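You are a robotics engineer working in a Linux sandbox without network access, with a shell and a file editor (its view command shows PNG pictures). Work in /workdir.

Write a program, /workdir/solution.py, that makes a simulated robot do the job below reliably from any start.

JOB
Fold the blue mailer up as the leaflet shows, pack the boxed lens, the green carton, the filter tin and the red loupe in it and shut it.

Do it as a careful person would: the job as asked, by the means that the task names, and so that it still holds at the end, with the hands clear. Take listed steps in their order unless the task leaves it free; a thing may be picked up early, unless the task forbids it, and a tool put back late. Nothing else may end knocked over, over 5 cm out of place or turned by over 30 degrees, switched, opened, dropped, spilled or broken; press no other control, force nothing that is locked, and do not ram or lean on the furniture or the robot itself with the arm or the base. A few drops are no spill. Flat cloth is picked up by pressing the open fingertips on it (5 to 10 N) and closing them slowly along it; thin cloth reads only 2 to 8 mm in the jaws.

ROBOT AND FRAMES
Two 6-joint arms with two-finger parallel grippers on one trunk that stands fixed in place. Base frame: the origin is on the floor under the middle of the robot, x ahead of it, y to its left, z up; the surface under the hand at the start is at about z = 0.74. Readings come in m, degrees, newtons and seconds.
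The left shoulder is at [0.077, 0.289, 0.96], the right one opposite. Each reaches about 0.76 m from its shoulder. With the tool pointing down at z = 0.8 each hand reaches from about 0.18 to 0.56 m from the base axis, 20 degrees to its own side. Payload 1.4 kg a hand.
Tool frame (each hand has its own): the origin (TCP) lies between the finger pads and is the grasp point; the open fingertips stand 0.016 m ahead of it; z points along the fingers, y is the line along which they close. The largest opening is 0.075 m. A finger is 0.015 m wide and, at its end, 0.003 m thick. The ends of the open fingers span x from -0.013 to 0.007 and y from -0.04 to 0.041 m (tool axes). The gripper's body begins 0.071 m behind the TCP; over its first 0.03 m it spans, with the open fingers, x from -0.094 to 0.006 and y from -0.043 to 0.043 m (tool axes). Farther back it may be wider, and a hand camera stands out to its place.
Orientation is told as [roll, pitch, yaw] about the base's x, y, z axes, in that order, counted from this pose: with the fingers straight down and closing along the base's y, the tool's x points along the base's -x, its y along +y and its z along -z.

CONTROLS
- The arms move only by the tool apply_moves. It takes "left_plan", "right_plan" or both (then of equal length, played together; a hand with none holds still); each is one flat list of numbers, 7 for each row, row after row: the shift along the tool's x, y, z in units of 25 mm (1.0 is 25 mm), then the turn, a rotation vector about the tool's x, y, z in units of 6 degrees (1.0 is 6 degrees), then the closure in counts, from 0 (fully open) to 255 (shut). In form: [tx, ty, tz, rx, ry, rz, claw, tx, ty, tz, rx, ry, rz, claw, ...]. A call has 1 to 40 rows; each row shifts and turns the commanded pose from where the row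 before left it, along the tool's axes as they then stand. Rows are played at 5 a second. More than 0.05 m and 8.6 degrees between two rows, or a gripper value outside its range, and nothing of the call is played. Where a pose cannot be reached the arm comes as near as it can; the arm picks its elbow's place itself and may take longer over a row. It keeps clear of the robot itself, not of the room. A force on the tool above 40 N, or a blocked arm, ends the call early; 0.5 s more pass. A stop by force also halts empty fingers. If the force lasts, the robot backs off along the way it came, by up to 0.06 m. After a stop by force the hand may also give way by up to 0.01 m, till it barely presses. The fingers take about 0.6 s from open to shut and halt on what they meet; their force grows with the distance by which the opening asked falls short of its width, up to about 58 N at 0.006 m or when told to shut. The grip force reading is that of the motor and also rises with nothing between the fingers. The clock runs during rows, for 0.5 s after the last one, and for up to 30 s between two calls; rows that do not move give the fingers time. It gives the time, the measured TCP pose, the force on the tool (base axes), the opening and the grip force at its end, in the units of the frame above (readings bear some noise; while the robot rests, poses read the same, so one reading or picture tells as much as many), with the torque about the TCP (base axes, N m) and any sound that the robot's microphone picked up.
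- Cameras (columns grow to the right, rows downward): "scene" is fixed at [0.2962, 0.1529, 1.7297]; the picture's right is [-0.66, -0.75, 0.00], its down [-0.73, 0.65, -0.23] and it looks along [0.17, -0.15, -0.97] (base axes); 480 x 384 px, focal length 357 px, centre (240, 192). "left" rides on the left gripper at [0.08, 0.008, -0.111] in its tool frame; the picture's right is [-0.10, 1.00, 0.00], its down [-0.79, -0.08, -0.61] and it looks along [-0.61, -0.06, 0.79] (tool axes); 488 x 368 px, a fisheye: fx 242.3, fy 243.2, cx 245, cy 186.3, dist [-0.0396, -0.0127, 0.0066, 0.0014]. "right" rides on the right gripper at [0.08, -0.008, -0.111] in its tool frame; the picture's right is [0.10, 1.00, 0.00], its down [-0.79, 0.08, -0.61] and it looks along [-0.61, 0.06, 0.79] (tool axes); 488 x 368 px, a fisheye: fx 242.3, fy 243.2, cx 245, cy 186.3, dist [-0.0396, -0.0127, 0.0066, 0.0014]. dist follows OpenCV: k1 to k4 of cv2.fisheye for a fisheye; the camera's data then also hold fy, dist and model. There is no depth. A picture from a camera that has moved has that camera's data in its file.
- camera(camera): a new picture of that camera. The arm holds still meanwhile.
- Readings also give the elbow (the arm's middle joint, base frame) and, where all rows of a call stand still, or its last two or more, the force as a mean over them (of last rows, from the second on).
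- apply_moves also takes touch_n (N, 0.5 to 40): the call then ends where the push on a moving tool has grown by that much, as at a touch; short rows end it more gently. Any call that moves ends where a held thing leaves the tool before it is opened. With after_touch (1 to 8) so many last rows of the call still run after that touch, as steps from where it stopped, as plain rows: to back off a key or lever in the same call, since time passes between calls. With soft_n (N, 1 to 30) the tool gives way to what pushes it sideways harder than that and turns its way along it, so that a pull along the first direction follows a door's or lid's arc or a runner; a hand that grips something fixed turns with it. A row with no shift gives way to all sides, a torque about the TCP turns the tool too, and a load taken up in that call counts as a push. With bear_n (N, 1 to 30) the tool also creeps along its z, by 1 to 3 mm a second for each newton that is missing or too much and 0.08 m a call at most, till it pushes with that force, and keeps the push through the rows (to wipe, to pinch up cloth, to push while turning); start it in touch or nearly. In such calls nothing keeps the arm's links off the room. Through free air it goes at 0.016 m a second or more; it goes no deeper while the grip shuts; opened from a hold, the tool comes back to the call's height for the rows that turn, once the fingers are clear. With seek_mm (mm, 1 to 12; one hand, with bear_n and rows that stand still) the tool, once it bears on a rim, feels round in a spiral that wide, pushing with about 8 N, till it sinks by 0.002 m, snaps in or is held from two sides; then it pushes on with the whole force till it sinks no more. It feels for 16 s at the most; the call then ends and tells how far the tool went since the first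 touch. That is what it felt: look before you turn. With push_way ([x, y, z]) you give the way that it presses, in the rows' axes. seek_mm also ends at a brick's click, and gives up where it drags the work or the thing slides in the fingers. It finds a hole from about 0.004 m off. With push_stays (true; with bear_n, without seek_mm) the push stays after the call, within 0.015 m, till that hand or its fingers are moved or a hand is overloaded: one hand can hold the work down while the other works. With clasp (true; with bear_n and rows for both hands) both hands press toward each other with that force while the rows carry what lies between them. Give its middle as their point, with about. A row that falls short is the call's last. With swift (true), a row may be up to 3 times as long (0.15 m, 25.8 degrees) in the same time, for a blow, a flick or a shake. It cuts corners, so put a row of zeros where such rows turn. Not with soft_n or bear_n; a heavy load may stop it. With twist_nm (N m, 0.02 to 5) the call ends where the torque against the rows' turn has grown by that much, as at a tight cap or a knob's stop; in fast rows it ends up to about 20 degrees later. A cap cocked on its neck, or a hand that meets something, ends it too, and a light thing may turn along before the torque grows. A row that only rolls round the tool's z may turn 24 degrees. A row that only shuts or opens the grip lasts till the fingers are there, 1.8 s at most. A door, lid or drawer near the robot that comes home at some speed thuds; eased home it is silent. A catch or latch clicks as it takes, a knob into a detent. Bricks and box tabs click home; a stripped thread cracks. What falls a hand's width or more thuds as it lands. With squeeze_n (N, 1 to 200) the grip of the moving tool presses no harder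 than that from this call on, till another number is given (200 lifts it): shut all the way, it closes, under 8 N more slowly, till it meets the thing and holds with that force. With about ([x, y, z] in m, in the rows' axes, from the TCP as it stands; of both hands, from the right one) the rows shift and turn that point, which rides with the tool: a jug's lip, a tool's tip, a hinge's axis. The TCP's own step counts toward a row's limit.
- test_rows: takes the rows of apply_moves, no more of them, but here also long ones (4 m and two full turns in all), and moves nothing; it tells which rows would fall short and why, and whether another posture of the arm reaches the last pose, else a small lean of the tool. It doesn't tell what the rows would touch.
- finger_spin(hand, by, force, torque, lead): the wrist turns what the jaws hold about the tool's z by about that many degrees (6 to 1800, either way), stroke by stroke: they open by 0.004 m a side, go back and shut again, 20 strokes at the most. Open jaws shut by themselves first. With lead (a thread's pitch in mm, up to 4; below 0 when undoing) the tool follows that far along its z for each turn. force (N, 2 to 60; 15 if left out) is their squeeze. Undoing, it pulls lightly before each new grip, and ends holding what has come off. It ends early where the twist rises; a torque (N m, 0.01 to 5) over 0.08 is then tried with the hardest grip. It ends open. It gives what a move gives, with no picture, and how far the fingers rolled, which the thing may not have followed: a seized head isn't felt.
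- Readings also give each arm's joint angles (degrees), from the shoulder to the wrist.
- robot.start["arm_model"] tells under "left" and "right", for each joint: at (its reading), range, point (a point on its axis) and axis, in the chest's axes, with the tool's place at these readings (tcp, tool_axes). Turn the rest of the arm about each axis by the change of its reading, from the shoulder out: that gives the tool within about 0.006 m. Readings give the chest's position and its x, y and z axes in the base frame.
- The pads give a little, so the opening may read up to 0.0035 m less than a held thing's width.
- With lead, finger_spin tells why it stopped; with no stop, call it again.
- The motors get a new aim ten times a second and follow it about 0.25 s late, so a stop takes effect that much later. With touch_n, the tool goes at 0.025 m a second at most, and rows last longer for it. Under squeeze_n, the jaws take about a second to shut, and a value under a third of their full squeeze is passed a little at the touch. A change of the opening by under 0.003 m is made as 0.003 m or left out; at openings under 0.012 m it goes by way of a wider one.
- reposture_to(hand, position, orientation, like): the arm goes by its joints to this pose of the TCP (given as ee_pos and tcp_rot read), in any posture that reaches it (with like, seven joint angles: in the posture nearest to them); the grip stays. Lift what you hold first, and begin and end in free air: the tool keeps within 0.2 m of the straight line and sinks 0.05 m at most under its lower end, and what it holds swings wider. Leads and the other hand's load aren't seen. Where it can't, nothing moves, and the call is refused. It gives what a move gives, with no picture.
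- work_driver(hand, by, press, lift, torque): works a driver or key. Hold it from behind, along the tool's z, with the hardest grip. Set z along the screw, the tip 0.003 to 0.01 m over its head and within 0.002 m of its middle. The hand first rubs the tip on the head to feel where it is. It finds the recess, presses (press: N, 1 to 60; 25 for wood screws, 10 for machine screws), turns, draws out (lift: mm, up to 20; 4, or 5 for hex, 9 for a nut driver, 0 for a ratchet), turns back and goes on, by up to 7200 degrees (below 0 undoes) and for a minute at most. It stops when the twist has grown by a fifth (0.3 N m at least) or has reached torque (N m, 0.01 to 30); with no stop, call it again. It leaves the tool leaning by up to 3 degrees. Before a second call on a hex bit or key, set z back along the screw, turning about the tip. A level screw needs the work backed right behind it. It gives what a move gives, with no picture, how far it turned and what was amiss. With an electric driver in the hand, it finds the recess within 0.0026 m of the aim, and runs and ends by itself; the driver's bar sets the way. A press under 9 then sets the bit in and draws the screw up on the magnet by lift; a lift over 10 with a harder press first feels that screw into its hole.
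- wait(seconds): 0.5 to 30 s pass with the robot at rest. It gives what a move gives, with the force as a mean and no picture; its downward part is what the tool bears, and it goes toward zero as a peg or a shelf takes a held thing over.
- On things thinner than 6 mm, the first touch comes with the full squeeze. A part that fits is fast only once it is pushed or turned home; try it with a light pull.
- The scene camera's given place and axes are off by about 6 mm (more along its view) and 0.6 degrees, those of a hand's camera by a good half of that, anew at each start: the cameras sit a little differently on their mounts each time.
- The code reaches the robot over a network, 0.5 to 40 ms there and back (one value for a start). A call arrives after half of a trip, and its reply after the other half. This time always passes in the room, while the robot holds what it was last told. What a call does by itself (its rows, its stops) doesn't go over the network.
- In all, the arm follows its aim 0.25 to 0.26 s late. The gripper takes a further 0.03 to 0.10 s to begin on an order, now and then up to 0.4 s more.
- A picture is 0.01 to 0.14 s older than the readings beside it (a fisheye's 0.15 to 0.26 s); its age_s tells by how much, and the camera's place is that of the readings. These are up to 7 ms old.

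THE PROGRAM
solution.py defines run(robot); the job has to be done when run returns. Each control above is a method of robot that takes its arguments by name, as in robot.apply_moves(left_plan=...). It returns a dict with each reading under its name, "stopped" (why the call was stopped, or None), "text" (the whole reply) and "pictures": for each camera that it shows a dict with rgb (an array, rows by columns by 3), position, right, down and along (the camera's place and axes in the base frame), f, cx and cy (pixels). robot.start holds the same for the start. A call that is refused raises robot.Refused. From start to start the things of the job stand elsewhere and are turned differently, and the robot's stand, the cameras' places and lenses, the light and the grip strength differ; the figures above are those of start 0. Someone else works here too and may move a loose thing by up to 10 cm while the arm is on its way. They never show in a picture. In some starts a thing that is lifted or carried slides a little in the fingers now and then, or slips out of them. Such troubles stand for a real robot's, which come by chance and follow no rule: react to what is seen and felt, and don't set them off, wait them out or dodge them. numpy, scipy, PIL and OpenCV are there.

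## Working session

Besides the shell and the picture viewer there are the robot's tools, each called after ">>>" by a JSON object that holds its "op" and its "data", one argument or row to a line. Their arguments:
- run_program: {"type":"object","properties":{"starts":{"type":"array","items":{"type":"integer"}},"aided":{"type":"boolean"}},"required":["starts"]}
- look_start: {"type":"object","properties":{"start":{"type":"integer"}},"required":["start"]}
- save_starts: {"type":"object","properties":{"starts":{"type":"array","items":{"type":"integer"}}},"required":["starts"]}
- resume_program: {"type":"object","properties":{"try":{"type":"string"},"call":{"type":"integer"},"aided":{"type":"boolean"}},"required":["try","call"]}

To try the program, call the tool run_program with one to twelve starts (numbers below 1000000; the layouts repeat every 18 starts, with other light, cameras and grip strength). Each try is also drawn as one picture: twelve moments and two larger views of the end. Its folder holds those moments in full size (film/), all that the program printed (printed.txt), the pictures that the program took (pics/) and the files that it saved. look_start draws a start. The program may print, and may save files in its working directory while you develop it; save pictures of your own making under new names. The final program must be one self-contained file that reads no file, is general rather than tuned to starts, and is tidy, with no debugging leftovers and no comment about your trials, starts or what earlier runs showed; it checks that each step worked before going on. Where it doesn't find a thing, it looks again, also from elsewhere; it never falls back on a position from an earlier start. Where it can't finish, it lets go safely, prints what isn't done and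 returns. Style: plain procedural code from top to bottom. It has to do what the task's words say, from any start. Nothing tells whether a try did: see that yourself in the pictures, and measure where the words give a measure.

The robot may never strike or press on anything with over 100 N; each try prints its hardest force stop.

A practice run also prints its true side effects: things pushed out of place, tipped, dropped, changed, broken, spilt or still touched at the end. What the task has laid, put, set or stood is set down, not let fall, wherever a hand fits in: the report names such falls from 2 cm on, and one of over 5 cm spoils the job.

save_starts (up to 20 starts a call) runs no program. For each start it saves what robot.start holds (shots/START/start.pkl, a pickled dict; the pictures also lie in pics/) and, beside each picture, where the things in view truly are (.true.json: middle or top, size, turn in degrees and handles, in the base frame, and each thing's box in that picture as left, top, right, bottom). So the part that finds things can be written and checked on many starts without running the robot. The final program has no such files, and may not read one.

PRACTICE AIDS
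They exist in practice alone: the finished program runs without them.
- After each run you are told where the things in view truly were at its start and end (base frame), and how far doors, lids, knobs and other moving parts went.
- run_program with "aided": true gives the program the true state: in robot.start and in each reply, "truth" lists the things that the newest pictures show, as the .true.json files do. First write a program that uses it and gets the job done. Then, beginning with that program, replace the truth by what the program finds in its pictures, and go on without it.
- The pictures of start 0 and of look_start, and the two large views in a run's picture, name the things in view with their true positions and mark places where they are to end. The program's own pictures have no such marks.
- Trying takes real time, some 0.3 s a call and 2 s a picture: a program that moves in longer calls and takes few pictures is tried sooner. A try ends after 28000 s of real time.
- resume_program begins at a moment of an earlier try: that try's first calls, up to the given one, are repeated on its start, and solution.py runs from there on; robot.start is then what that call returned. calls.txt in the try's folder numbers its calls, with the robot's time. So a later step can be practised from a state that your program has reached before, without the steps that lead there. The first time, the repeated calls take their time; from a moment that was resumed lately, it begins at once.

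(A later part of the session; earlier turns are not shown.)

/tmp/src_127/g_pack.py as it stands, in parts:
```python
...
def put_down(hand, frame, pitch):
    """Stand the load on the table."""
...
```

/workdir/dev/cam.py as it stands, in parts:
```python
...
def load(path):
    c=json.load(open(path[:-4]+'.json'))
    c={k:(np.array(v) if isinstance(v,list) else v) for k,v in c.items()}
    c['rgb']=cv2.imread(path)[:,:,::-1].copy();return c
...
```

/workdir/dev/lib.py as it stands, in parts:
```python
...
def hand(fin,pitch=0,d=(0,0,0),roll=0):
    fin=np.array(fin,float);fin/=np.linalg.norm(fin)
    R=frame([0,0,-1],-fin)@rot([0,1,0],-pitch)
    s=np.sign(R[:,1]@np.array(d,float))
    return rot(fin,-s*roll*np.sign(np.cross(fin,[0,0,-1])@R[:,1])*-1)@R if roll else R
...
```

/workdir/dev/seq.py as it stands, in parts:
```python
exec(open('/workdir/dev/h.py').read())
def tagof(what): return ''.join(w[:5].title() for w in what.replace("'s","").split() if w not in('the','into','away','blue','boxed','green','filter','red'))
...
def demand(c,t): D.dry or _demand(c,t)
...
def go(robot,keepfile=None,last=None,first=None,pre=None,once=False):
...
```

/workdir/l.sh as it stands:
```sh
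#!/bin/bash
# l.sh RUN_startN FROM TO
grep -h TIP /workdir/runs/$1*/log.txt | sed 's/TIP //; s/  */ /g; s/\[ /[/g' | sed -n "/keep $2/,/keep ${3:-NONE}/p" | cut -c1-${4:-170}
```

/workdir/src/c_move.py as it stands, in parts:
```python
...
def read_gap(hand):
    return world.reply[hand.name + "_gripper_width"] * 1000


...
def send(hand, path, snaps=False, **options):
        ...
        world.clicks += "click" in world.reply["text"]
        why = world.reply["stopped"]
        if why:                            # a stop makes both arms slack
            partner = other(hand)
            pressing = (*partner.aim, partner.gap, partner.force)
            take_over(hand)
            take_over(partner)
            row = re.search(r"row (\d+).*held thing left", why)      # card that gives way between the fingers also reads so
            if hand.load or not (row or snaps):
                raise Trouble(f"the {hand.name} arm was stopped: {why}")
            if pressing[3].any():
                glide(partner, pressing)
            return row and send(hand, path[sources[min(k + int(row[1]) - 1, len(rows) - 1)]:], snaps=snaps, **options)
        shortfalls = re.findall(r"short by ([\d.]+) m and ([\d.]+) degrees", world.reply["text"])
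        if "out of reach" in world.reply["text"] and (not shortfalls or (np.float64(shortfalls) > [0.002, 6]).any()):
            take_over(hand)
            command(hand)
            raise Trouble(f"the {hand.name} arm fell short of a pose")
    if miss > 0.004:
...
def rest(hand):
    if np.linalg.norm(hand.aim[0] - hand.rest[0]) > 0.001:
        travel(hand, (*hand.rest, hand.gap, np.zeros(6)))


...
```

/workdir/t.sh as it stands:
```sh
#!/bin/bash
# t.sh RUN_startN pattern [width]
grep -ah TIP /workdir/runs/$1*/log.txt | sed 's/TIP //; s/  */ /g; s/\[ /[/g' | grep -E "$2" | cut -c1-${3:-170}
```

```bash
cd /workdir && ./l.sh 127_start65 FindLens SlideMailePlace | cut -c1-220 | head -60; ./t.sh 128_start55 "retry|FAIL|Lock|click" 200 | head -30
```

```text
== keep FindLens call 155 
found (56, 34, 22) green carton 0.98 [0.632 0.248 274. ] err 2 1 0
== keep FindCarto call 156 
found (45, 45, 20) filter tin 0.96 [0.627 -0.306 0. ] err 1 -0 0
== keep FindTin call 157 
found (38, 38, 28) red loupe 0.98 [0.404 -0.322 0. ] err 0 -2 0
== keep FindLoupe call 158 
park boxed lens 67.5 left 262 0 [0.39 0.4 0.741] -30
found close boxed lens 0.10 [0.326 0.24 255. ] err 6 18 -2
retry ClearLens call 160: the boxed lens is no longer where it was | demand:31 < demand:10 < pick:109 < park:199 < clear_away:211 l:[287. -234. 55.] g75 r:[356. -83. 170.
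seen 0.94 n0 x-0.3 y-1.1 yaw-0.0
found (52, 36, 27) boxed lens 0.86 [0.322 0.222 259. ] err 1 1 2
park boxed lens 67.5 left 259 0 [0.39 0.4 0.741] -30
found close boxed lens 0.88 [0.321 0.219 257. ] err 1 -2 0
172 l grip [213 -237 4] F [0 0 2] g35 o1 
173 l lifted [211 -235 58] F [0 0 -1] g35 o1 
ODD 174 stopped in row 15 (left hand): the held thing left the tool; the commanded pose is now the measured one
retry ClearLens call 174: the left arm was stopped: stopped in row 15 (left hand): the held thing left the tool; the commanded pose is now the measured one | send:106 < s
seen 0.93 n0 x+1.1 y-0.5 yaw+0.5
found (52, 36, 27) boxed lens 0.90 [0.379 0.362 314. ] err 1 3 0
== keep ClearLens call 184 
park green carton 64.5 left 364 30 [0.39 0.4 0.741] -30
found close green carton 0.96 [0.631 0.246 274. ] err 1 0 0
188 l grip [327 57 8] F [0 -1 0] g55 o1 
189 l lifted [322 44 52] F [0 2 -1] g55 o1 
== keep ClearCarto call 193 
park filter tin 63.630227742725225 right -20 30 [0.51 -0.4 0.743] 60
found close filter tin 0.97 [0.625 -0.304 0. ] err -1 2 0
197 r grip [203 210 10] F [-1 0 1] g44 o1 
198 r lifted [203 194 53] F [-1 2 0] g44 o1 
resync right 6
== keep ClearTin call 203 
park red loupe 66.0 right 60 15 [0.39 -0.4 0.743] 0
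found close red loupe 0.93 [0.403 -0.32 0. ] err -0 -0 0
207 r grip [285 -3 7] F [0 0 0] g35 o0 
208 r lifted [295 -5 55] F [0 -1 0] g35 o1 
== keep ClearLoupe call 212 
off 17.1 0.485 -0.049 73.374
lag [-7.4 0.7 -0. ] 2.2
lag [1.3 -0.3 -0. ] 2.2
216 r pushed [227 -116 50] F [0 0 0] g0 o1 X=421 Y=-29 yaw=47
seen 0.94 n0 x+0.1 y-1.2 yaw+0.1
off 11.0 0.42 -0.042 45.381
lag [94. -50.3 -0. ] 2.9
lag [94. -50.3 -0. ] 2.9
223 l pushed [166 -60 49] F [1 1 -1] g0 o0 X=439 Y=-95 yaw=29
seen 0.97 n0 x+0.0 y-0.7 yaw+0.0
off 9.1 0.435 -0.108 26.726
lag [64.8 -24.7 -0. ] 5.5
lag [62.9 -23.9 -0. ] 3.2
232 l pushed [154 176 48] F [-1 1 0] g0 o1 X=451 Y=-127 yaw=21
seen 0.99 n0 x-0.0 y-0.7 yaw-0.0
off 9.3 0.446 -0.141 18.681
lag [-3.6 6. -0. ] 2.5
lag [0.3 -1.5 -0. ] 2.5
240 r pushed [-29 -124 50] F [1 1 -1] g0 o1 X=415 Y=-27 yaw=0
seen 0.99 n0 x+0.1 y-0.8 yaw-0.0
off 2.3 0.414 -0.039 -2.336
lag [-12. -0.5 -0. ] 2.0
lag [0.6 0.6 -0. ] 2.0
516 r (12, 9, 4) [94 36 22] F [1 -4 11] g9 o10 topR=81 innerR=99 heard: click, click click, click
== keep LockRightSide call 528 front=88
650 l (12, 9, 1) [96 31 18] F [3 -4 8] g8 o8 heard: click, click click, click
== keep LockLeftSide call 662 lid=-0 tuck=74 topL=82 X=393
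```

```bash
cd /workdir && cat src/g_pack.py
```

```text
# ---------------------------------------------------------------- packing and shutting

GRIP = 12       # N with which a thing is held


def look_over(x, y):
    """A picture of this spot from a hand that is brought over it, or None if no hand gets there."""
    options = []
    for hand in world.hands.values():
        around = obstacles(hand)
        for heading, pitch in itertools.product(range(-90, 91, 30), (0, 20)):
            pose = mark(hand, (0, -60, 110 + pitch), (0, pitch, 0), OPEN, frame=own_frame(hand, x, y, heading))
            options.append((min(ease(hand, [pose], around), 40) + 60 * min(hand.side * y, 0) - abs(heading) / 30, hand, pose))
    room, hand, pose = max(options, key=lambda option: option[0])
    if room > 10:
        with suppress(Trouble):
            rest(other(hand))
            travel(hand, pose)
            return look(hand.name)


def in_mailer(place):
    """How far (mm) this place is to the left and to the back of the mailer's middle, or None if it is not within the walls."""
    box = world.box
    right, back = np.subtract(place[:2], (box["x"], box["y"])) @ rot(Z, box["yaw"])[:2, :2] * 1000
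    return np.array([-right, back]) if box["innerL"] and abs(right) < 85 and abs(back) < 57 else None


def recognise(view, name, least, *where):
    """Note where and how the thing lies, if the picture shows it that well. Gives its likeliest place, if any is likely."""
    def taken(place):
        inside = in_mailer(place)
        if inside is not None:
            return any(np.linalg.norm(inside - ITEMS[packed].place) < 15 for packed in world.packed)
        return any(np.hypot(x - place[0], y - place[1]) < 0.025 for x, y, _ in world.items.values())

    shapes = ITEMS[name].shapes[:None if name in world.handled else 1]
    fits = [(*spot_item(view, shape, *where), shape) for shape in shapes]
    score, place, shape = max(fits, key=lambda fit: fit[0] + 0.1 * (fit[2] is shapes[0]) - taken(fit[1]))
    found(name, score, place, str(shape.size))
    if score > least and not taken(place):
        world.items[name], world.shapes[name] = place, shape
    return place[:2] if score > 0.2 else None


def find_item(name):
    """Look for a thing from above, and if that fails with the hands: in one spot after the other, and under the tuck flap."""
    view, last = look("scene"), world.items.pop(name, None)
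    guess = recognise(view, name, 0.6)
    inside = [(world.box["x"], world.box["y"]), (0.04, 0.065)] if world.box["innerL"] else None
    if inside and name not in world.items:
        recognise(view, name, 0.45, *inside)
    last = last[:2] if last else guess
    spots = [(world.far - back, y) for back in (0.34, 0.12) for y in (-0.41, -0.14, 0.13, 0.38)]
    for spot in [last, guess, *sorted(spots, key=lambda spot: np.hypot(*np.subtract(spot, last or 0)))]:
        for _ in range(2):      # the second look is at what the first one hints at
            view = spot and name not in world.items and look_over(*spot)
            spot = view and recognise(view, name, 0.6, spot, (0.15, 0.15))
        if name not in world.items:
            recognise(look("scene"), name, 0.6)
    if inside and name not in world.items:
        left, right = world.hands.values()
        rest(right)
        travel(left, mark(left, (0, -50, 110), (0, 30, 0), OPEN))
        recognise(look(left.name), name, 0.2, *inside)
    demand(name in world.items, f"the {name} is not to be seen")


def grasp_mark(hand, frame, pitch, gap, back=0, up=0, roll=0):
    """The hand on a thing that stands at the frame's origin, or drawn back and up from there (mm)."""
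    return mark(hand, (0, -2 - back, 7 + up), (0, pitch, roll), gap, frame=frame)


def way_in(hand, frame, pitch, gap):
    """Marks down to a thing. From the first, the hand's camera looks at it as steeply as the arm's reach allows."""
    lean = max(pitch, 0) * np.interp(np.hypot(frame[0][0] - 0.06, frame[0][1] - 0.3 * hand.side), (0.46, 0.58), (0.5, 1))
    back = 10 if pitch >= 0 else -5
    return [grasp_mark(hand, frame, min(lean, pitch), gap, back, 50 + lean), grasp_mark(hand, frame, pitch, gap, back, 25),
            grasp_mark(hand, frame, pitch, gap)]


def grasps(name, pitches, turns):
    """Ways to take a thing, the easiest first: (ease, hand, heading, pitch). At no turn it is taken across its width."""
    x, y, yaw = world.items[name]
    headings = range(-160, 181, 20) if world.shapes[name].round else [yaw + turn for turn in turns]
    found = []
    for hand in world.hands.values():
        around = obstacles(hand, name)
        for heading, pitch in itertools.product(headings, pitches):
            room = ease(hand, way_in(hand, own_frame(hand, x, y, heading), pitch, OPEN), around)
            found.append((min(room, 50) + 30 * min(hand.side * y, 0) - abs(pitch) / 10, hand, heading, pitch))
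    return sorted(found, key=lambda grasp: -grasp[0])


def check_grip(hand, name):
    demand(read_gap(hand) > 17, f"the {name} has slipped out of the fingers")


def pick(hand, name, heading, pitch):
    """Look at a thing from close by, take it and lift it."""
    shape, (x, y, yaw) = world.shapes[name], world.items[name]
    rest(other(hand))
    travel(hand, way_in(hand, own_frame(hand, x, y, heading), pitch, OPEN)[0])
    score, place = spot_item(look(hand.name), shape, (x, y), (0.03, 0.03))
    found(name, score, place, 'close')
    if D.dry: score, place = 1, (x, y, yaw)
    off, turn = np.hypot(place[0] - x, place[1] - y), 0 if shape.round else wrap(place[2] - yaw, 180)
    least = 0.15 if world.troubled and off < 0.008 else 0.55        # after a trouble it has just been seen there
    demand(score > least and off < 0.02 and abs(turn) < 25, f"the {name} is no longer where it was")
    frame = own_frame(hand, *place[:2], heading + turn)
    glide(hand, *way_in(hand, frame, pitch, OPEN)[1:])
    world.handled.add(name)
    demand(fingertip(hand, 0, frame)[2] < 15, f"the fingers do not get down beside the {name}")
    glide(hand, *[grasp_mark(hand, frame, pitch, 0)] * 8, squeeze_n=GRIP)
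    note(hand, 'grip')
    width, slack = shape.size[int(abs(wrap(heading - yaw, 180)) < 45)], 0 if shape is ITEMS[name].shapes[0] else 6
    demand(width - 6 - slack < read_gap(hand) < width + 2.5 + slack, f"the fingers have not caught the {name} squarely")
    hand.load = SimpleNamespace(name=name, frame=frame, pitch=pitch)
    glide(hand, grasp_mark(hand, frame, pitch, 0, 0, 10), grasp_mark(hand, frame, pitch, 0, 10 * np.sign(pitch), 50), step=10)
    note(hand, 'lifted')
    check_grip(hand, name)


def put_down(hand, frame, pitch):
    """Stand the load on the table."""
    travel(hand, way_in(hand, frame, pitch, 0)[0])
    glide(hand, *way_in(hand, frame, pitch, 0)[1:])
    check_grip(hand, hand.load.name)
    hand.load, marks = None, way_in(hand, frame, pitch, OPEN)
    glide(hand, *[marks[-1]] * 3, *marks[-2::-1], squeeze_n=200)


def pitch_for(place):
    """The pitch at which the hand gets to a place in the mailer between the front wall and the tuck flap."""
    return np.interp(place[1], (-21, 27), (23, 44))


def way_into_mailer(hand, place, gap):
    """Marks that lead under the tuck flap and between the wings to a place in the mailer."""
    u, v, pitch = hand.side * place[0], place[1] - 2, pitch_for(place)
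    stations = ((-27, 105, 50), (-23, 49, 49), (-15, 29, (49 + pitch) / 2), (0.6 * v - 6, 15, pitch + 2), (v, 10, pitch))
    return [mark(hand, (u, min(way, v), z), (0, lean, -u / 4), gap) for way, z, lean in stations]


def set_in_place(hand, name, marks):
    """Lead a thing through the marks to its place in the mailer, let it go and come out."""
    glide(hand, *marks, step=8)
    note(hand, 'set')
    check_grip(hand, name)
    demand(fingertip(hand)[2] < 24, f"the {name} does not get down into the mailer")
    hand.load = None
    world.packed.append(name)
    del world.items[name]
    glide(hand, *[shifted(hand, gap=read_gap(hand) + 8)] * 4, squeeze_n=200)
    come_out(hand)
    note(hand, 'out')
    rest(hand)


def lower_into_mailer(hand, name):
    marks = way_into_mailer(hand, ITEMS[name].place, 0)
    travel(hand, marks[0])
    check_grip(hand, name)
    hand.way_out = marks[::-1]
    set_in_place(hand, name, marks[1:])


def shift_in_mailer(name, place):
    """Take a thing that has fallen into the mailer to its place there."""
    shape, hand = world.shapes[name], world.hands[1 if place[0] > 0 else -1]
    cos, sin = np.abs(polar(1, 0 if shape.round else world.items[name][2] - world.box["yaw"]))
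    gap = min(shape.size[0] * cos + shape.size[1] * sin + 14, OPEN)
    marks = way_into_mailer(hand, np.clip(place, (-42, -30), (42, 30)), gap)
    rest(other(hand))
    travel(hand, marks[0])
    hand.way_out = marks[::-1]
    glide(hand, *marks[1:])
    glide(hand, *[shifted(hand, gap=0)] * 8, squeeze_n=GRIP)
    note(hand, 'regrip')
    check_grip(hand, name)
    marks = way_into_mailer(hand, ITEMS[name].place, 0)
    hand.way_out = marks[::-1]
    set_in_place(hand, name, [shifted(hand, (0, 0, 6)), *marks[-2:]])


def park(name):
    """Stand a thing at the side of the table, turned so that it can be packed from there."""
    plans = []
    for room, hand, heading, pitch in grasps(name, (0, 15, 30, 45, 55, -15, -30), (0, 90, 180, 270))[:3]:
        turn = 0 if world.shapes[name].round else wrap(heading - world.items[name][2], 180)
        around = obstacles(hand, name)
        for x, facing, flip in itertools.product(np.linspace(max(0.39, world.far - 0.36), 0.57, 4), range(-60, 61, 30), (1, -1)):
            put, take = (own_frame(hand, x, 0.4 * hand.side, facing + extra) for extra in (turn * flip, 0))
            rooms = [ease(hand, way_in(hand, frame, lean, OPEN), around)
                     for frame, lean in ((put, pitch), (take, pitch_for(ITEMS[name].place)))]
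            plans.append((min(room, *rooms) + min(*rooms, 70) / 4, hand, heading, pitch, put, facing))
    _, hand, heading, pitch, put, facing = max(plans, key=lambda plan: plan[0])
    log('TIP', 'park', name, _, hand.name, heading, pitch, put[0], facing)
    pick(hand, name, heading, pitch)
    put_down(hand, put, pitch)
    world.items[name] = (*put[0][:2], facing)
    rest(hand)


def clear_away(name):
    """Take a thing out of the work place, if it stands there."""
    if world.troubled:
        find_item(name)
    place = world.items[name][:2]
    if abs(place[1]) < 0.34 or cKDTree(card_points(world.box)[:, :2]).query(place)[0] < 0.07:
        park(name)


def pack(name):
    if name in world.packed:
        return
    if world.troubled:
        find_item(name)
    if not in_place(3):
        turn_mailer(world.hands[1])
    place, pitches = in_mailer(world.items[name]), [pitch_for(ITEMS[name].place)]
    if place is None:
        if grasps(name, pitches, (0, 180))[0][0] < 8:
            park(name)
        _, hand, heading, pitch = grasps(name, pitches, (0, 180))[0]
        log('TIP', name, _, hand.name, heading, pitch)
        pick(hand, name, heading, pitch)
        lower_into_mailer(hand, name)
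    elif np.linalg.norm(place - ITEMS[name].place) > 8 and world.troubled < 4:
        shift_in_mailer(name, place)
    else:
        world.packed.append(name)
        del world.items[name]
    observe(lid=2)


def astride(hand, lid, tuck, lean, gap, on_lid=3.3, on_tuck=2):
    """One fingertip on the lid and one on the tuck flap, to both sides of their crease."""
    (along, out), (down, front) = (np.array([polar(1, angle + 90), polar(1, angle)]) for angle in (lid, lid + tuck))
    back = np.linalg.solve(np.c_[along, down], 2 * (out - front) - polar(gap, lean))[0]
    v, z = 59 + (115 - back) * along + 2 * out
    return mark(hand, (0, v, z), (90, 35, -lean), gap, 1, (0, *(-on_lid * out - on_tuck * front)))


def over_lid(hand, v, z, lean, gap=70, load=0):
    return mark(hand, (0, v, z), (90, 35, -lean), gap, 1, (0, 0, -load))


def lid_angle(hand):
    """How far the lid is down, as the hand's camera shows it from the side."""
    travel(hand, mark(hand, (150, -20, 115), (90, 20, 0), OPEN))
    view = look(hand.name)
    covers = {lid: cover(view, dict(world.box, lid=lid, tuck=100 if lid > 60 else 80), 0.25) for lid in range(1, 92, 3)}
    world.box["lid"] = max(covers, key=covers.get)
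    log('TIP lid', world.box["lid"], [round(covers[k]) for k in (1, 46, 61, 70, 79, 85, 91)], state())
    return world.box["lid"]


def lead_lid_down(hand):
    """Lead the lid down with one finger while the other keeps the tuck flap in."""
    stages = [(0, 105, 0, 42, 0, 2), (15, 110, 3, 40), (30, 114, 6, 38), (45, 117, 12, 38), (58, 120, 20, 38), (67, 120, 25, 38), (75, 118, 28, 38)]
    marks = [astride(hand, *stage) for stage in stages if stage[0] > world.box["lid"] - 15]
    p, R, gap, _ = marks[0]
    travel(hand, (p + 0.052 * Z + [0.009, 0, 0], R, gap + 0.006, np.zeros(6)))
    glide(hand, (p + 0.015 * Z + [0.009, 0, 0], R, gap + 0.006, np.zeros(6)))
    glide(hand, marks[0])
    for pose in marks[1:]:
        follow(hand, pose, most=2); note(hand, 'astride', 1)
    glide(hand, over_lid(hand, -18, 80, 10, 55, 4))


def shut_lid(hand):
    """Press the lid home and hold it there till the crease has set. Only friction keeps it shut, so see that it stays."""
    if world.troubled and lid_angle(hand) > 80:
        return rest(hand)
    if world.box["lid"] < 60:
        lead_lid_down(hand)
    else:
        travel(hand, over_lid(hand, -18, 125, -5))
    glide(hand, over_lid(hand, -22, 70, -5, load=4))
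    glide(hand, over_lid(hand, -24, 60, -5, load=5), over_lid(hand, -24, 60, -5, load=10)); note(hand, 'pressed', 1)
    demand(50 < fingertip(hand, 1)[2] < 63, "the finger does not come to rest on a shut lid")
    world.box.update(lid=91, tuck=95)
    for _ in range(3 + 2 * world.troubled):
        world.robot.wait(seconds=30)
    for z, load in ((60, 5), (60, 2), (61, 0), (64, 0), (110, 0)):
        glide(hand, over_lid(hand, -24, z, -5, load=load)); note(hand, 'off', 1)
    world.robot.wait(seconds=20)
    demand(lid_angle(hand) > 80, "the lid has sprung up")
    rest(hand)
```

```bash
cd /workdir && cat src/h_job.py; grep -n "ClearLens call 174" -A6 runs/127_start65/log.txt | cut -c1-420; grep -n "def item_points" -A8 src/*.py
```

```text
# ---------------------------------------------------------------- the job

def recover():
    """Bring the hands to rest, stand a thing that is still held back on the table, and look at the mailer anew."""
    withdraw()
    for hand in world.hands.values():
        if hand.load:
            with suppress(Trouble):
                put_down(hand, hand.load.frame, hand.load.pitch)
                rest(hand)
    if world.box:
        if world.box["back"] > 80 and max(world.box["innerL"], world.box["innerR"]) < 90:
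            world.box["back"] = 75      # till a side is locked, the back wall springs back
        with suppress(Trouble):
            observe(**{panel: 10 for panel in ("back", "outerL", "outerR") if 10 < world.box[panel] < 87})


def attempt(what, tries, step):
    """Do a step again till it passes its checks. Tells whether it did."""
    for count in range(tries):
        world.troubled = count
        try:
            step()
            return True
        except Trouble as trouble:
            print(f"Trying to {what}: {trouble}.")
            failed(trouble)
            recover()
    return False


def lid_hand():
    """The hand on the lid's side of the mailer."""
    return world.hands[1 if abs(wrap(world.box["yaw"])) < 90 else -1]


def in_the_middle(step, *arguments):
    """Do a step once the mailer, if it has crept away, is back in its place."""
    turn_mailer(world.hands[1])
    step(*arguments)


def list_steps():
    """Each step of the job: what it is, how often it may be tried, and the function that does it."""
    left, right = world.hands.values()
    steps = [("measure the arms", 2, measure_robot)]
    steps += [(f"find the {name}", 2, partial(find_item, name)) for name in ITEMS]
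    steps += [(f"clear the {name} away", 6, partial(clear_away, name)) for name in ITEMS]
    steps += [("slide the mailer into place", 2, station_mailer),
              ("crease the front wall", 3, lambda: start_front_wall(other(lid_hand()))),
              ("fold the tuck flap", 3, lambda: fold_tuck(lid_hand())),
              ("fold the back wall", 3, lambda: fold_back_wall(lid_hand())),
              ("fold the front wall", 3, lambda: fold_front_wall(other(lid_hand()))),
              ("turn the mailer", 4, lambda: turn_mailer(lid_hand()))]
    for hand in (right, left):
        steps += [(f"fold the {hand.name} back ear", 3, partial(in_the_middle, fold_back_ear, hand)),
                  (f"fold the {hand.name} front ear", 3, partial(in_the_middle, fold_front_ear, hand)),
                  (f"crease the {hand.name} side", 3, partial(in_the_middle, crease_side, hand)),
                  (f"lock the {hand.name} side", 3, partial(in_the_middle, close_side, hand))]
    steps += [("fold the lid's wings", 3, partial(in_the_middle, fold_wings)),
              ("straighten the mailer", 3, partial(turn_mailer, left))]
    steps += [(f"pack the {name}", 6, partial(pack, name)) for name in ITEMS]
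    return steps + [("shut the lid", 8, partial(shut_lid, right))]


def run(robot):
    vars(world).update(robot=robot, reply=robot.start, box={}, items={}, shapes={}, handled=set(), packed=[], far=0.6,
                       scene_error=np.zeros(6), clicks=0)
    world.hands = {1: make_hand("left", 1), -1: make_hand("right", -1)}
    steps = list_steps()
    while steps and attempt(*steps[0]):
        steps.pop(0)
    print("Not done: " + ", ".join(step[0] for step in steps) + "." if steps else "The mailer is folded, packed and shut.")
68:TIP retry ClearLens call 174: the left arm was stopped: stopped in row 15 (left hand): the held thing left the tool; the commanded pose is now the measured one | send:106 < send:85 < travel:221 < put_down:126 < park:200 < clear_away:211 l:[ 407. -236.   55.] g20 r:[356. -84. 169.] g18 
69-TIP seen 0.93 n0 x+1.1 y-0.5 yaw+0.5
70-TIP found (52, 36, 27) boxed lens 0.90 [  0.379   0.362 314.   ] err 1 3 0
71-TIP == keep ClearLens call 184 
72-TIP park green carton 64.5 left 364 30 [0.39  0.4   0.741] -30
73-TIP found close green carton 0.96 [  0.631   0.246 274.   ] err 1 0 0
74-TIP 188 l grip [327  57   8] F [ 0 -1  0] g55 o1 
src/b_blank.py:115:def item_points(name):
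src/b_blank.py-116-    """Points on the rim and the top of a thing."""
src/b_blank.py-117-    shape, (x, y, yaw) = world.shapes[name], world.items[name]
src/b_blank.py-118-    rim = np.vstack(np.linspace(shape.outline, np.roll(shape.outline, 1, 0), 2 if shape.round else 8))
src/b_blank.py-119-    layers = [np.c_[rim * share, np.full(len(rim), shape.size[2] * height / 1000)] for share, height in ((1, 0.4), (1, 1), (0.4, 1))]
src/b_blank.py-120-    return np.vstack(layers) @ rot(Z, yaw).T + [x, y, TABLE]
```

```bash
cd /workdir && python3 - <<'E'
import sys
sys.path.insert(0,'/workdir/dev');from ed import *
sub('src/c_move.py','''            if hand.load or not (row or snaps):
                raise''','''            if hand.load or not (row or snaps):
                hand.load = None if row else hand.load
                raise''')
sub('src/g_pack.py','''    demand(read_gap(hand) > 17, f"the {name} has slipped out of the fingers")''','''    hand.load = hand.load if read_gap(hand) > 17 else None
    demand(read_gap(hand) > 17, f"the {name} has slipped out of the fingers")''')
sub('src/h_job.py','''                put_down(hand, hand.load.frame, hand.load.pitch)
                rest(hand)
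''','''                put_down(hand, hand.load.frame, hand.load.pitch)
            with suppress(Trouble):
                rest(hand)
''')
E
cat > solution.py <<'E'
exec(open('/workdir/dev/seq.py').read())
def run(robot): go(robot)
E
rm -rf /tmp/src_129; cp -r src /tmp/src_129; python3 -c "
exec(open('/workdir/dev/seq.py').read())"
```

```text
(no output)
```

>>> {"op": "run_program", "data": {
  "starts": [57,58,62,65,71,74,75,76,77,78,79,81],
  "aided": true
}}

```text
start 57: the program ran to its end; ended at 2387 s after 885 calls; force stops 1, the hardest at 40 N; side effects: none; picture: runs/129_start57/film.png
truly, at the start (base frame, m): blue mailer middle [0.401, 0.036, 0.741], turned -69.0 degrees; boxed lens middle [0.477, 0.282, 0.753], turned -70.0 degrees; blue mailer inside top [0.405, 0.037, 0.743], turned -69.0 degrees; green carton middle [0.352, 0.294, 0.751], turned 22.0 degrees; filter tin middle [0.354, -0.229, 0.75], turned 145.0 degrees; red loupe middle [0.66, -0.083, 0.754], turned -6.0 degrees; blue mailer right front ear middle [0.361, -0.104, 0.741], turned to -0.0 degrees (shut 90.0, open 0.0); blue mailer front wall middle [0.319, 0.005, 0.741], turned to 0.0 degrees (shut 90.0, open 0.0); blue mailer right outer wall middle [0.444, -0.079, 0.741], turned to -0.0 degrees (shut 90.0, open 0.0); blue mailer right wall top middle [0.456, -0.109, 0.741], turned to 0.0 degrees (shut 90.0, open 0.0); blue mailer left front ear middle [0.279, 0.113, 0.741], turned to -0.0 degrees (shut 90.0, open 0.0); blue mailer right inner wall middle [0.467, -0.139, 0.741], turned to 0.0 degrees (shut 90.0, open 0.0); blue mailer left outer wall middle [0.357, 0.15, 0.741], turned to -0.0 degrees (shut 90.0, open 0.0); blue mailer left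 inner wall middle [0.335, 0.21, 0.741], turned to 0.0 degrees (shut 90.0, open 0.0); blue mailer right back ear middle [0.523, -0.042, 0.741], turned to 0.0 degrees (shut 90.0, open 0.0); blue mailer back wall middle [0.483, 0.067, 0.741], turned to -0.0 degrees (shut 90.0, open 0.0)
truly, at the end (base frame, m): blue mailer middle [0.41, 0.008, 0.741], turned -88.0 degrees; blue mailer left wall top middle [0.406, 0.098, 0.8], turned to 88.2 degrees (shut 90.0, open 0.0); blue mailer right wall top middle [0.414, -0.082, 0.8], turned to 87.7 degrees (shut 90.0, open 0.0); blue mailer left outer wall middle [0.406, 0.102, 0.771], turned to 89.5 degrees (shut 90.0, open 0.0); blue mailer left inner wall middle [0.406, 0.095, 0.771], turned to 91.1 degrees (shut 90.0, open 0.0); blue mailer right outer wall middle [0.414, -0.085, 0.771], turned to 89.5 degrees (shut 90.0, open 0.0); blue mailer left lid wing middle [0.407, 0.085, 0.776], turned to 103.2 degrees (shut 90.0, open 0.0); blue mailer right inner wall middle [0.414, -0.078, 0.771], turned to 91.6 degrees (shut 90.0, open 0.0); blue mailer front wall middle [0.351, 0.006, 0.77], turned to 89.5 degrees (shut 90.0, open 0.0); blue mailer lid middle [0.41, 0.008, 0.797], turned to 91.3 degrees (shut 90.0, open 0.0); blue mailer tuck flap middle [0.357, 0.006, 0.769], turned to 96.0 degrees (shut 90.0, open 0.0); blue mailer back wall middle [0.468, 0.011, 0.771], turned to 91.2 degrees (shut 90.0, open 0.0)
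truly, parts that move: blue mailer right front ear turns from 90 (shut) to 0 (open) degrees: -0 at the start, -78.1 to 167.9 on the way, 89.5 at the end; blue mailer front wall turns from 90 (shut) to 0 (open) degrees: 0 at the start, 0 to 161.5 on the way, 89.5 at the end; blue mailer right outer wall turns from 90 (shut) to 0 (open) degrees: -0 at the start, -0 to 90.9 on the way, 89.5 at the end; blue mailer right wall top turns from 90 (shut) to 0 (open) degrees: 0 at the start, 0 to 99.1 on the way, 87.7 at the end; blue mailer left front ear turns from 90 (shut) to 0 (open) degrees: -0 at the start, -78.1 to 168.9 on the way, 89.5 at the end; blue mailer right inner wall turns from 90 (shut) to 0 (open) degrees: 0 at the start, 0 to 110.2 on the way, 91.6 at the end; blue mailer left outer wall turns from 90 (shut) to 0 (open) degrees: -0 at the start, -0.1 to 90.7 on the way, 89.5 at the end; blue mailer left inner wall turns from 90 (shut) to 0 (open) degrees: 0 at the start, -0.2 to 111.1 on the way, 91.1 at the end
Trying to shut the lid: the lid has sprung up.
Trying to shut the lid: the lid has sprung up.

start 58: the program ran to its end; ended at 1750 s after 800 calls; force stops 2, the hardest at 40 N; side effects: none; picture: runs/129_start58/film.png
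truly, at the start (base frame, m): blue mailer middle [0.368, 0.029, 0.741], turned -2.0 degrees; boxed lens middle [0.557, 0.261, 0.753], turned -4.0 degrees; blue mailer inside top [0.368, 0.033, 0.743], turned -2.0 degrees; green carton middle [0.381, 0.359, 0.751], turned -169.0 degrees; filter tin middle [0.271, -0.317, 0.75], turned -48.0 degrees; red loupe middle [0.526, -0.381, 0.754], turned -46.0 degrees; blue mailer left back ear middle [0.255, 0.12, 0.741], turned to 0.0 degrees (shut 90.0, open 0.0); blue mailer back wall middle [0.371, 0.117, 0.741], turned to -0.0 degrees (shut 90.0, open 0.0); blue mailer left outer wall middle [0.245, 0.034, 0.741], turned to -0.0 degrees (shut 90.0, open 0.0); blue mailer left lid wing middle [0.271, 0.209, 0.741], turned to 0.0 degrees (shut 90.0, open 0.0); blue mailer lid middle [0.374, 0.204, 0.741], turned to -0.0 degrees (shut 90.0, open 0.0); blue mailer left wall top middle [0.213, 0.035, 0.741], turned to -0.0 degrees (shut 90.0, open 0.0); blue mailer front wall middle [0.364, -0.058, 0.741], turned to 0.0 degrees (shut 90.0, open 0.0); blue mailer left front ear middle [0.248, -0.053, 0.741], turned to -0.0 degrees (shut 90.0, open 0.0); blue mailer left inner wall middle [0.181, 0.036, 0.741], turned to -0.0 degrees (shut 90.0, open 0.0); blue mailer right back ear middle [0.487, 0.111, 0.741], turned to 0.0 degrees (shut 90.0, open 0.0)
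truly, at the end (base frame, m): blue mailer middle [0.401, 0.013, 0.741], turned -85.0 degrees; boxed lens middle [0.426, 0.042, 0.756], turned 3.0 degrees; blue mailer inside top [0.405, 0.013, 0.743], turned -85.0 degrees; green carton middle [0.432, -0.01, 0.754], turned 5.0 degrees; filter tin middle [0.377, 0.038, 0.753], turned -28.0 degrees; red loupe middle [0.379, -0.019, 0.757], turned 57.0 degrees; blue mailer left wall top middle [0.393, 0.103, 0.8], turned to 88.4 degrees (shut 90.0, open 0.0); blue mailer right wall top middle [0.408, -0.077, 0.8], turned to 82.0 degrees (shut 90.0, open 0.0); blue mailer left outer wall middle [0.393, 0.106, 0.771], turned to 89.5 degrees (shut 90.0, open 0.0); blue mailer right outer wall middle [0.409, -0.08, 0.771], turned to 89.6 degrees (shut 90.0, open 0.0); blue mailer left inner wall middle [0.394, 0.099, 0.771], turned to 90.8 degrees (shut 90.0, open 0.0); blue mailer right inner wall middle [0.408, -0.073, 0.772], turned to 97.2 degrees (shut 90.0, open 0.0); blue mailer left lid wing middle [0.394, 0.09, 0.777], turned to 103.3 degrees (shut 90.0, open 0.0); blue mailer right lid wing middle [0.407, -0.064, 0.777], turned to 103.1 degrees (shut 90.0, open 0.0); blue mailer front wall middle [0.342, 0.008, 0.77], turned to 89.5 degrees (shut 90.0, open 0.0); blue mailer lid middle [0.401, 0.013, 0.797], turned to 90.8 degrees (shut 90.0, open 0.0)
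truly, parts that move: blue mailer left back ear turns from 90 (shut) to 0 (open) degrees: 0 at the start, 0 to 172 on the way, 89.5 at the end; blue mailer back wall turns from 90 (shut) to 0 (open) degrees: -0 at the start, -0 to 133 on the way, 91.3 at the end; blue mailer left outer wall turns from 90 (shut) to 0 (open) degrees: -0 at the start, -0 to 90.6 on the way, 89.5 at the end; blue mailer left lid wing turns from 90 (shut) to 0 (open) degrees: 0 at the start, -0.3 to 172 on the way, 103.3 at the end; blue mailer lid turns from 90 (shut) to 0 (open) degrees: -0 at the start, -0.2 to 91.5 on the way, 90.8 at the end; blue mailer left wall top turns from 90 (shut) to 0 (open) degrees: -0 at the start, -0.1 to 99.1 on the way, 88.4 at the end; blue mailer front wall turns from 90 (shut) to 0 (open) degrees: 0 at the start, 0 to 159 on the way, 89.5 at the end; blue mailer left front ear turns from 90 (shut) to 0 (open) degrees: -0 at the start, -67.5 to 170 on the way, 89.5 at the end
Trying to fold the tuck flap: the left arm was stopped: stopped in row 5 (left hand): the force on the tool passed its limit at 40 N (the readings are from after the stop); the commanded pose is now the measured one.

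start 62: the program ran to its end; ended at 2303 s after 885 calls; force stops 0; side effects: none; picture: runs/129_start62/film.png
truly, at the start (base frame, m): blue mailer middle [0.371, -0.049, 0.741], turned -78.0 degrees; boxed lens middle [0.436, 0.169, 0.753], turned 118.0 degrees; blue mailer inside top [0.375, -0.048, 0.743], turned -78.0 degrees; green carton middle [0.441, 0.258, 0.751], turned -96.0 degrees; filter tin middle [0.585, -0.509, 0.75], turned 54.0 degrees; red loupe middle [0.358, -0.454, 0.754], turned 132.0 degrees; blue mailer left outer wall middle [0.346, 0.071, 0.741], turned to -0.0 degrees (shut 90.0, open 0.0); blue mailer left wall top middle [0.34, 0.103, 0.741], turned to 0.0 degrees (shut 90.0, open 0.0); blue mailer right front ear middle [0.309, -0.18, 0.741], turned to -0.0 degrees (shut 90.0, open 0.0); blue mailer left inner wall middle [0.333, 0.134, 0.741], turned to 0.0 degrees (shut 90.0, open 0.0); blue mailer left front ear middle [0.263, 0.047, 0.741], turned to -0.0 degrees (shut 90.0, open 0.0); blue mailer right wall top middle [0.402, -0.201, 0.741], turned to 0.0 degrees (shut 90.0, open 0.0); blue mailer right outer wall middle [0.396, -0.169, 0.741], turned to -0.0 degrees (shut 90.0, open 0.0); blue mailer right inner wall middle [0.409, -0.232, 0.741], turned to 0.0 degrees (shut 90.0, open 0.0); blue mailer left back ear middle [0.433, 0.082, 0.741], turned to 0.0 degrees (shut 90.0, open 0.0); blue mailer front wall middle [0.285, -0.067, 0.741], turned to 0.0 degrees (shut 90.0, open 0.0)
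truly, at the end (base frame, m): blue mailer middle [0.403, 0.01, 0.741], turned -90.0 degrees; boxed lens middle [0.373, 0.042, 0.756], turned -177.0 degrees; blue mailer inside top [0.407, 0.01, 0.743], turned -90.0 degrees; green carton middle [0.495, 0.402, 0.751], turned 31.0 degrees; filter tin middle [0.585, -0.509, 0.75], turned 54.0 degrees; red loupe middle [0.358, -0.454, 0.754], turned 132.0 degrees; blue mailer left wall top middle [0.403, 0.1, 0.8], turned to 88.8 degrees (shut 90.0, open 0.0); blue mailer left lid wing middle [0.44, 0.087, 0.858], turned to 103.4 degrees (shut 90.0, open 0.0); blue mailer right wall top middle [0.404, -0.081, 0.8], turned to 88.7 degrees (shut 90.0, open 0.0); blue mailer left outer wall middle [0.403, 0.103, 0.771], turned to 89.5 degrees (shut 90.0, open 0.0); blue mailer left inner wall middle [0.403, 0.096, 0.771], turned to 90.5 degrees (shut 90.0, open 0.0); blue mailer right lid wing middle [0.441, -0.067, 0.858], turned to 103.4 degrees (shut 90.0, open 0.0); blue mailer right outer wall middle [0.404, -0.084, 0.771], turned to 89.5 degrees (shut 90.0, open 0.0); blue mailer right inner wall middle [0.404, -0.077, 0.771], turned to 90.5 degrees (shut 90.0, open 0.0); blue mailer tuck flap middle [0.435, 0.01, 0.915], turned to 86.4 degrees (shut 90.0, open 0.0); blue mailer front wall middle [0.344, 0.009, 0.77], turned to 90.4 degrees (shut 90.0, open 0.0)
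truly, parts that move: blue mailer left outer wall turns from 90 (shut) to 0 (open) degrees: -0 at the start, -0.1 to 90.7 on the way, 89.5 at the end; blue mailer left wall top turns from 90 (shut) to 0 (open) degrees: 0 at the start, -0.2 to 99.3 on the way, 88.8 at the end; blue mailer right front ear turns from 90 (shut) to 0 (open) degrees: -0 at the start, -78.4 to 171.2 on the way, 89.5 at the end; blue mailer left inner wall turns from 90 (shut) to 0 (open) degrees: 0 at the start, -0.1 to 110.4 on the way, 90.5 at the end; blue mailer left front ear turns from 90 (shut) to 0 (open) degrees: -0 at the start, -78.4 to 170.3 on the way, 89.5 at the end; blue mailer right wall top turns from 90 (shut) to 0 (open) degrees: 0 at the start, -0.1 to 98.8 on the way, 88.7 at the end; blue mailer right outer wall turns from 90 (shut) to 0 (open) degrees: -0 at the start, -0 to 91 on the way, 89.5 at the end; blue mailer right inner wall turns from 90 (shut) to 0 (open) degrees: 0 at the start, 0 to 109.8 on the way, 90.5 at the end
Trying to pack the boxed lens: the left arm was stopped: stopped in row 16 (left hand): the held thing left the tool; the commanded pose is now the measured one.
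Trying to pack the boxed lens: the boxed lens is not to be seen.
Trying to pack the boxed lens: the boxed lens is not to be seen.
Trying to pack the boxed lens: the boxed lens is no longer where it was.
Trying to pack the boxed lens: the boxed lens is not to be seen.
Trying to pack the boxed lens: the boxed lens is no longer where it was.

start 65: the program ran to its end; ended at 1861 s after 805 calls; force stops 0; side effects: none; picture: runs/129_start65/film.png
truly, at the start (base frame, m): blue mailer middle [0.486, -0.035, 0.741], turned 75.0 degrees; boxed lens middle [0.336, 0.29, 0.753], turned -96.0 degrees; blue mailer inside top [0.482, -0.034, 0.743], turned 75.0 degrees; green carton middle [0.622, 0.265, 0.751], turned -84.0 degrees; filter tin middle [0.637, -0.287, 0.75], turned -132.0 degrees; red loupe middle [0.415, -0.309, 0.754], turned 77.0 degrees; blue mailer right lid wing middle [0.343, 0.111, 0.741], turned to 0.0 degrees (shut 90.0, open 0.0); blue mailer lid middle [0.317, 0.011, 0.741], turned to -0.0 degrees (shut 90.0, open 0.0); blue mailer tuck flap middle [0.238, 0.032, 0.741], turned to -0.0 degrees (shut 90.0, open 0.0); blue mailer right back ear middle [0.432, 0.1, 0.741], turned to 0.0 degrees (shut 90.0, open 0.0); blue mailer back wall middle [0.401, -0.012, 0.741], turned to -0.0 degrees (shut 90.0, open 0.0); blue mailer left lid wing middle [0.289, -0.089, 0.741], turned to 0.0 degrees (shut 90.0, open 0.0); blue mailer right outer wall middle [0.518, 0.083, 0.741], turned to -0.0 degrees (shut 90.0, open 0.0); blue mailer right wall top middle [0.526, 0.115, 0.741], turned to 0.0 degrees (shut 90.0, open 0.0); blue mailer right inner wall middle [0.534, 0.145, 0.741], turned to 0.0 degrees (shut 90.0, open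 0.0); blue mailer left back ear middle [0.372, -0.124, 0.741], turned to 0.0 degrees (shut 90.0, open 0.0)
truly, at the end (base frame, m): blue mailer middle [0.403, 0.016, 0.741], turned -90.0 degrees; boxed lens middle [0.431, 0.041, 0.756], turned -1.0 degrees; blue mailer inside top [0.407, 0.016, 0.743], turned -90.0 degrees; green carton middle [0.432, -0.011, 0.754], turned -2.0 degrees; filter tin middle [0.381, 0.045, 0.753], turned 50.0 degrees; red loupe middle [0.378, -0.014, 0.757], turned 117.0 degrees; blue mailer left wall top middle [0.403, 0.106, 0.8], turned to 87.5 degrees (shut 90.0, open 0.0); blue mailer right wall top middle [0.404, -0.074, 0.8], turned to 82.9 degrees (shut 90.0, open 0.0); blue mailer left outer wall middle [0.403, 0.109, 0.771], turned to 89.5 degrees (shut 90.0, open 0.0); blue mailer right outer wall middle [0.404, -0.078, 0.771], turned to 89.6 degrees (shut 90.0, open 0.0); blue mailer left inner wall middle [0.403, 0.102, 0.771], turned to 91.8 degrees (shut 90.0, open 0.0); blue mailer left lid wing middle [0.403, 0.094, 0.776], turned to 101.7 degrees (shut 90.0, open 0.0); blue mailer right inner wall middle [0.404, -0.07, 0.772], turned to 96.4 degrees (shut 90.0, open 0.0); blue mailer right lid wing middle [0.404, -0.061, 0.776], turned to 103.1 degrees (shut 90.0, open 0.0); blue mailer front wall middle [0.344, 0.015, 0.77], turned to 89.4 degrees (shut 90.0, open 0.0); blue mailer tuck flap middle [0.35, 0.016, 0.769], turned to 96.0 degrees (shut 90.0, open 0.0)
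truly, parts that move: blue mailer right lid wing turns from 90 (shut) to 0 (open) degrees: 0 at the start, 0 to 172 on the way, 103.1 at the end; blue mailer lid turns from 90 (shut) to 0 (open) degrees: -0 at the start, -2.2 to 91.4 on the way, 91.2 at the end; blue mailer tuck flap turns from 90 (shut) to 0 (open) degrees: -0 at the start, -0 to 172 on the way, 96 at the end; blue mailer right back ear turns from 90 (shut) to 0 (open) degrees: 0 at the start, -0.1 to 172 on the way, 89.5 at the end; blue mailer back wall turns from 90 (shut) to 0 (open) degrees: -0 at the start, -0.2 to 134.1 on the way, 91.2 at the end; blue mailer left lid wing turns from 90 (shut) to 0 (open) degrees: 0 at the start, -0.7 to 172 on the way, 101.7 at the end; blue mailer right outer wall turns from 90 (shut) to 0 (open) degrees: -0 at the start, -0 to 91 on the way, 89.6 at the end; blue mailer right wall top turns from 90 (shut) to 0 (open) degrees: 0 at the start, 0 to 98.4 on the way, 82.9 at the end
Trying to clear the green carton away: the fingers have not caught the green carton squarely.

start 71: the program ran to its end; ended at 1911 s after 847 calls; force stops 0; side effects: none; picture: runs/129_start71/film.png
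truly, at the start (base frame, m): blue mailer middle [0.51, -0.112, 0.741], turned 158.0 degrees; boxed lens middle [0.552, 0.288, 0.753], turned -171.0 degrees; blue mailer inside top [0.509, -0.116, 0.743], turned 158.0 degrees; green carton middle [0.597, 0.107, 0.751], turned -99.0 degrees; filter tin middle [0.416, -0.485, 0.75], turned -173.0 degrees; red loupe middle [0.64, -0.488, 0.754], turned -113.0 degrees; blue mailer right lid wing middle [0.348, -0.235, 0.741], turned to 0.0 degrees (shut 90.0, open 0.0); blue mailer right back ear middle [0.37, -0.148, 0.741], turned to 0.0 degrees (shut 90.0, open 0.0); blue mailer lid middle [0.444, -0.273, 0.741], turned to -0.0 degrees (shut 90.0, open 0.0); blue mailer back wall middle [0.477, -0.194, 0.741], turned to -0.0 degrees (shut 90.0, open 0.0); blue mailer tuck flap middle [0.412, -0.35, 0.741], turned to -0.0 degrees (shut 90.0, open 0.0); blue mailer right outer wall middle [0.397, -0.065, 0.741], turned to -0.0 degrees (shut 90.0, open 0.0); blue mailer right wall top middle [0.367, -0.053, 0.741], turned to -0.0 degrees (shut 90.0, open 0.0); blue mailer right inner wall middle [0.338, -0.041, 0.741], turned to -0.0 degrees (shut 90.0, open 0.0); blue mailer left lid wing middle [0.539, -0.314, 0.741], turned to 0.0 degrees (shut 90.0, open 0.0); blue mailer right front ear middle [0.436, 0.012, 0.741], turned to -0.0 degrees (shut 90.0, open 0.0)
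truly, at the end (base frame, m): blue mailer middle [0.43, 0.0, 0.741], turned -90.0 degrees; boxed lens middle [0.461, 0.027, 0.756], turned -1.0 degrees; blue mailer inside top [0.434, 0.0, 0.743], turned -90.0 degrees; green carton middle [0.455, -0.026, 0.754], turned 179.0 degrees; filter tin middle [0.404, 0.026, 0.753], turned -73.0 degrees; red loupe middle [0.401, -0.032, 0.757], turned -35.0 degrees; blue mailer left wall top middle [0.431, 0.09, 0.8], turned to 86.8 degrees (shut 90.0, open 0.0); blue mailer right wall top middle [0.43, -0.09, 0.8], turned to 85.4 degrees (shut 90.0, open 0.0); blue mailer left outer wall middle [0.431, 0.094, 0.771], turned to 89.5 degrees (shut 90.0, open 0.0); blue mailer right outer wall middle [0.43, -0.093, 0.771], turned to 89.5 degrees (shut 90.0, open 0.0); blue mailer left inner wall middle [0.431, 0.087, 0.771], turned to 92.5 degrees (shut 90.0, open 0.0); blue mailer right inner wall middle [0.43, -0.086, 0.772], turned to 93.8 degrees (shut 90.0, open 0.0); blue mailer left lid wing middle [0.431, 0.077, 0.776], turned to 103.3 degrees (shut 90.0, open 0.0); blue mailer right lid wing middle [0.43, -0.078, 0.776], turned to 100.7 degrees (shut 90.0, open 0.0); blue mailer front wall middle [0.371, 0.001, 0.77], turned to 89.3 degrees (shut 90.0, open 0.0); blue mailer tuck flap middle [0.376, 0.001, 0.77], turned to 94.4 degrees (shut 90.0, open 0.0)
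truly, parts that move: blue mailer right lid wing turns from 90 (shut) to 0 (open) degrees: 0 at the start, -1.2 to 172 on the way, 100.7 at the end; blue mailer right back ear turns from 90 (shut) to 0 (open) degrees: 0 at the start, 0 to 172 on the way, 89.5 at the end; blue mailer lid turns from 90 (shut) to 0 (open) degrees: -0 at the start, -0 to 91.1 on the way, 91 at the end; blue mailer back wall turns from 90 (shut) to 0 (open) degrees: -0 at the start, -0.2 to 130.1 on the way, 91.3 at the end; blue mailer tuck flap turns from 90 (shut) to 0 (open) degrees: -0 at the start, -0.1 to 172 on the way, 94.4 at the end; blue mailer right outer wall turns from 90 (shut) to 0 (open) degrees: -0 at the start, -1.3 to 90.7 on the way, 89.5 at the end; blue mailer right wall top turns from 90 (shut) to 0 (open) degrees: -0 at the start, -0.1 to 99 on the way, 85.4 at the end; blue mailer right inner wall turns from 90 (shut) to 0 (open) degrees: -0 at the start, -0.1 to 109.8 on the way, 93.8 at the end
Trying to lock the right side: the inner wall does not go down.

start 74: the program ran to its end; ended at 2158 s after 878 calls; force stops 0; side effects: none; picture: runs/129_start74/film.png
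truly, at the start (base frame, m): blue mailer middle [0.338, -0.044, 0.741], turned -125.0 degrees; boxed lens middle [0.407, 0.303, 0.753], turned 112.0 degrees; blue mailer inside top [0.341, -0.046, 0.743], turned -125.0 degrees; green carton middle [0.207, 0.219, 0.751], turned -23.0 degrees; filter tin middle [0.294, -0.278, 0.75], turned -35.0 degrees; red loupe middle [0.27, -0.458, 0.754], turned -85.0 degrees; blue mailer front wall middle [0.266, 0.007, 0.741], turned to 0.0 degrees (shut 90.0, open 0.0); blue mailer left front ear middle [0.335, 0.101, 0.741], turned to -0.0 degrees (shut 90.0, open 0.0); blue mailer left outer wall middle [0.409, 0.056, 0.741], turned to -0.0 degrees (shut 90.0, open 0.0); blue mailer right back ear middle [0.341, -0.189, 0.741], turned to 0.0 degrees (shut 90.0, open 0.0); blue mailer left wall top middle [0.428, 0.082, 0.741], turned to 0.0 degrees (shut 90.0, open 0.0); blue mailer right inner wall middle [0.23, -0.196, 0.741], turned to 0.0 degrees (shut 90.0, open 0.0); blue mailer right wall top middle [0.248, -0.17, 0.741], turned to 0.0 degrees (shut 90.0, open 0.0); blue mailer right front ear middle [0.2, -0.088, 0.741], turned to -0.0 degrees (shut 90.0, open 0.0); blue mailer right outer wall middle [0.267, -0.144, 0.741], turned to -0.0 degrees (shut 90.0, open 0.0); blue mailer right lid wing middle [0.421, -0.23, 0.741], turned to 0.0 degrees (shut 90.0, open 0.0)
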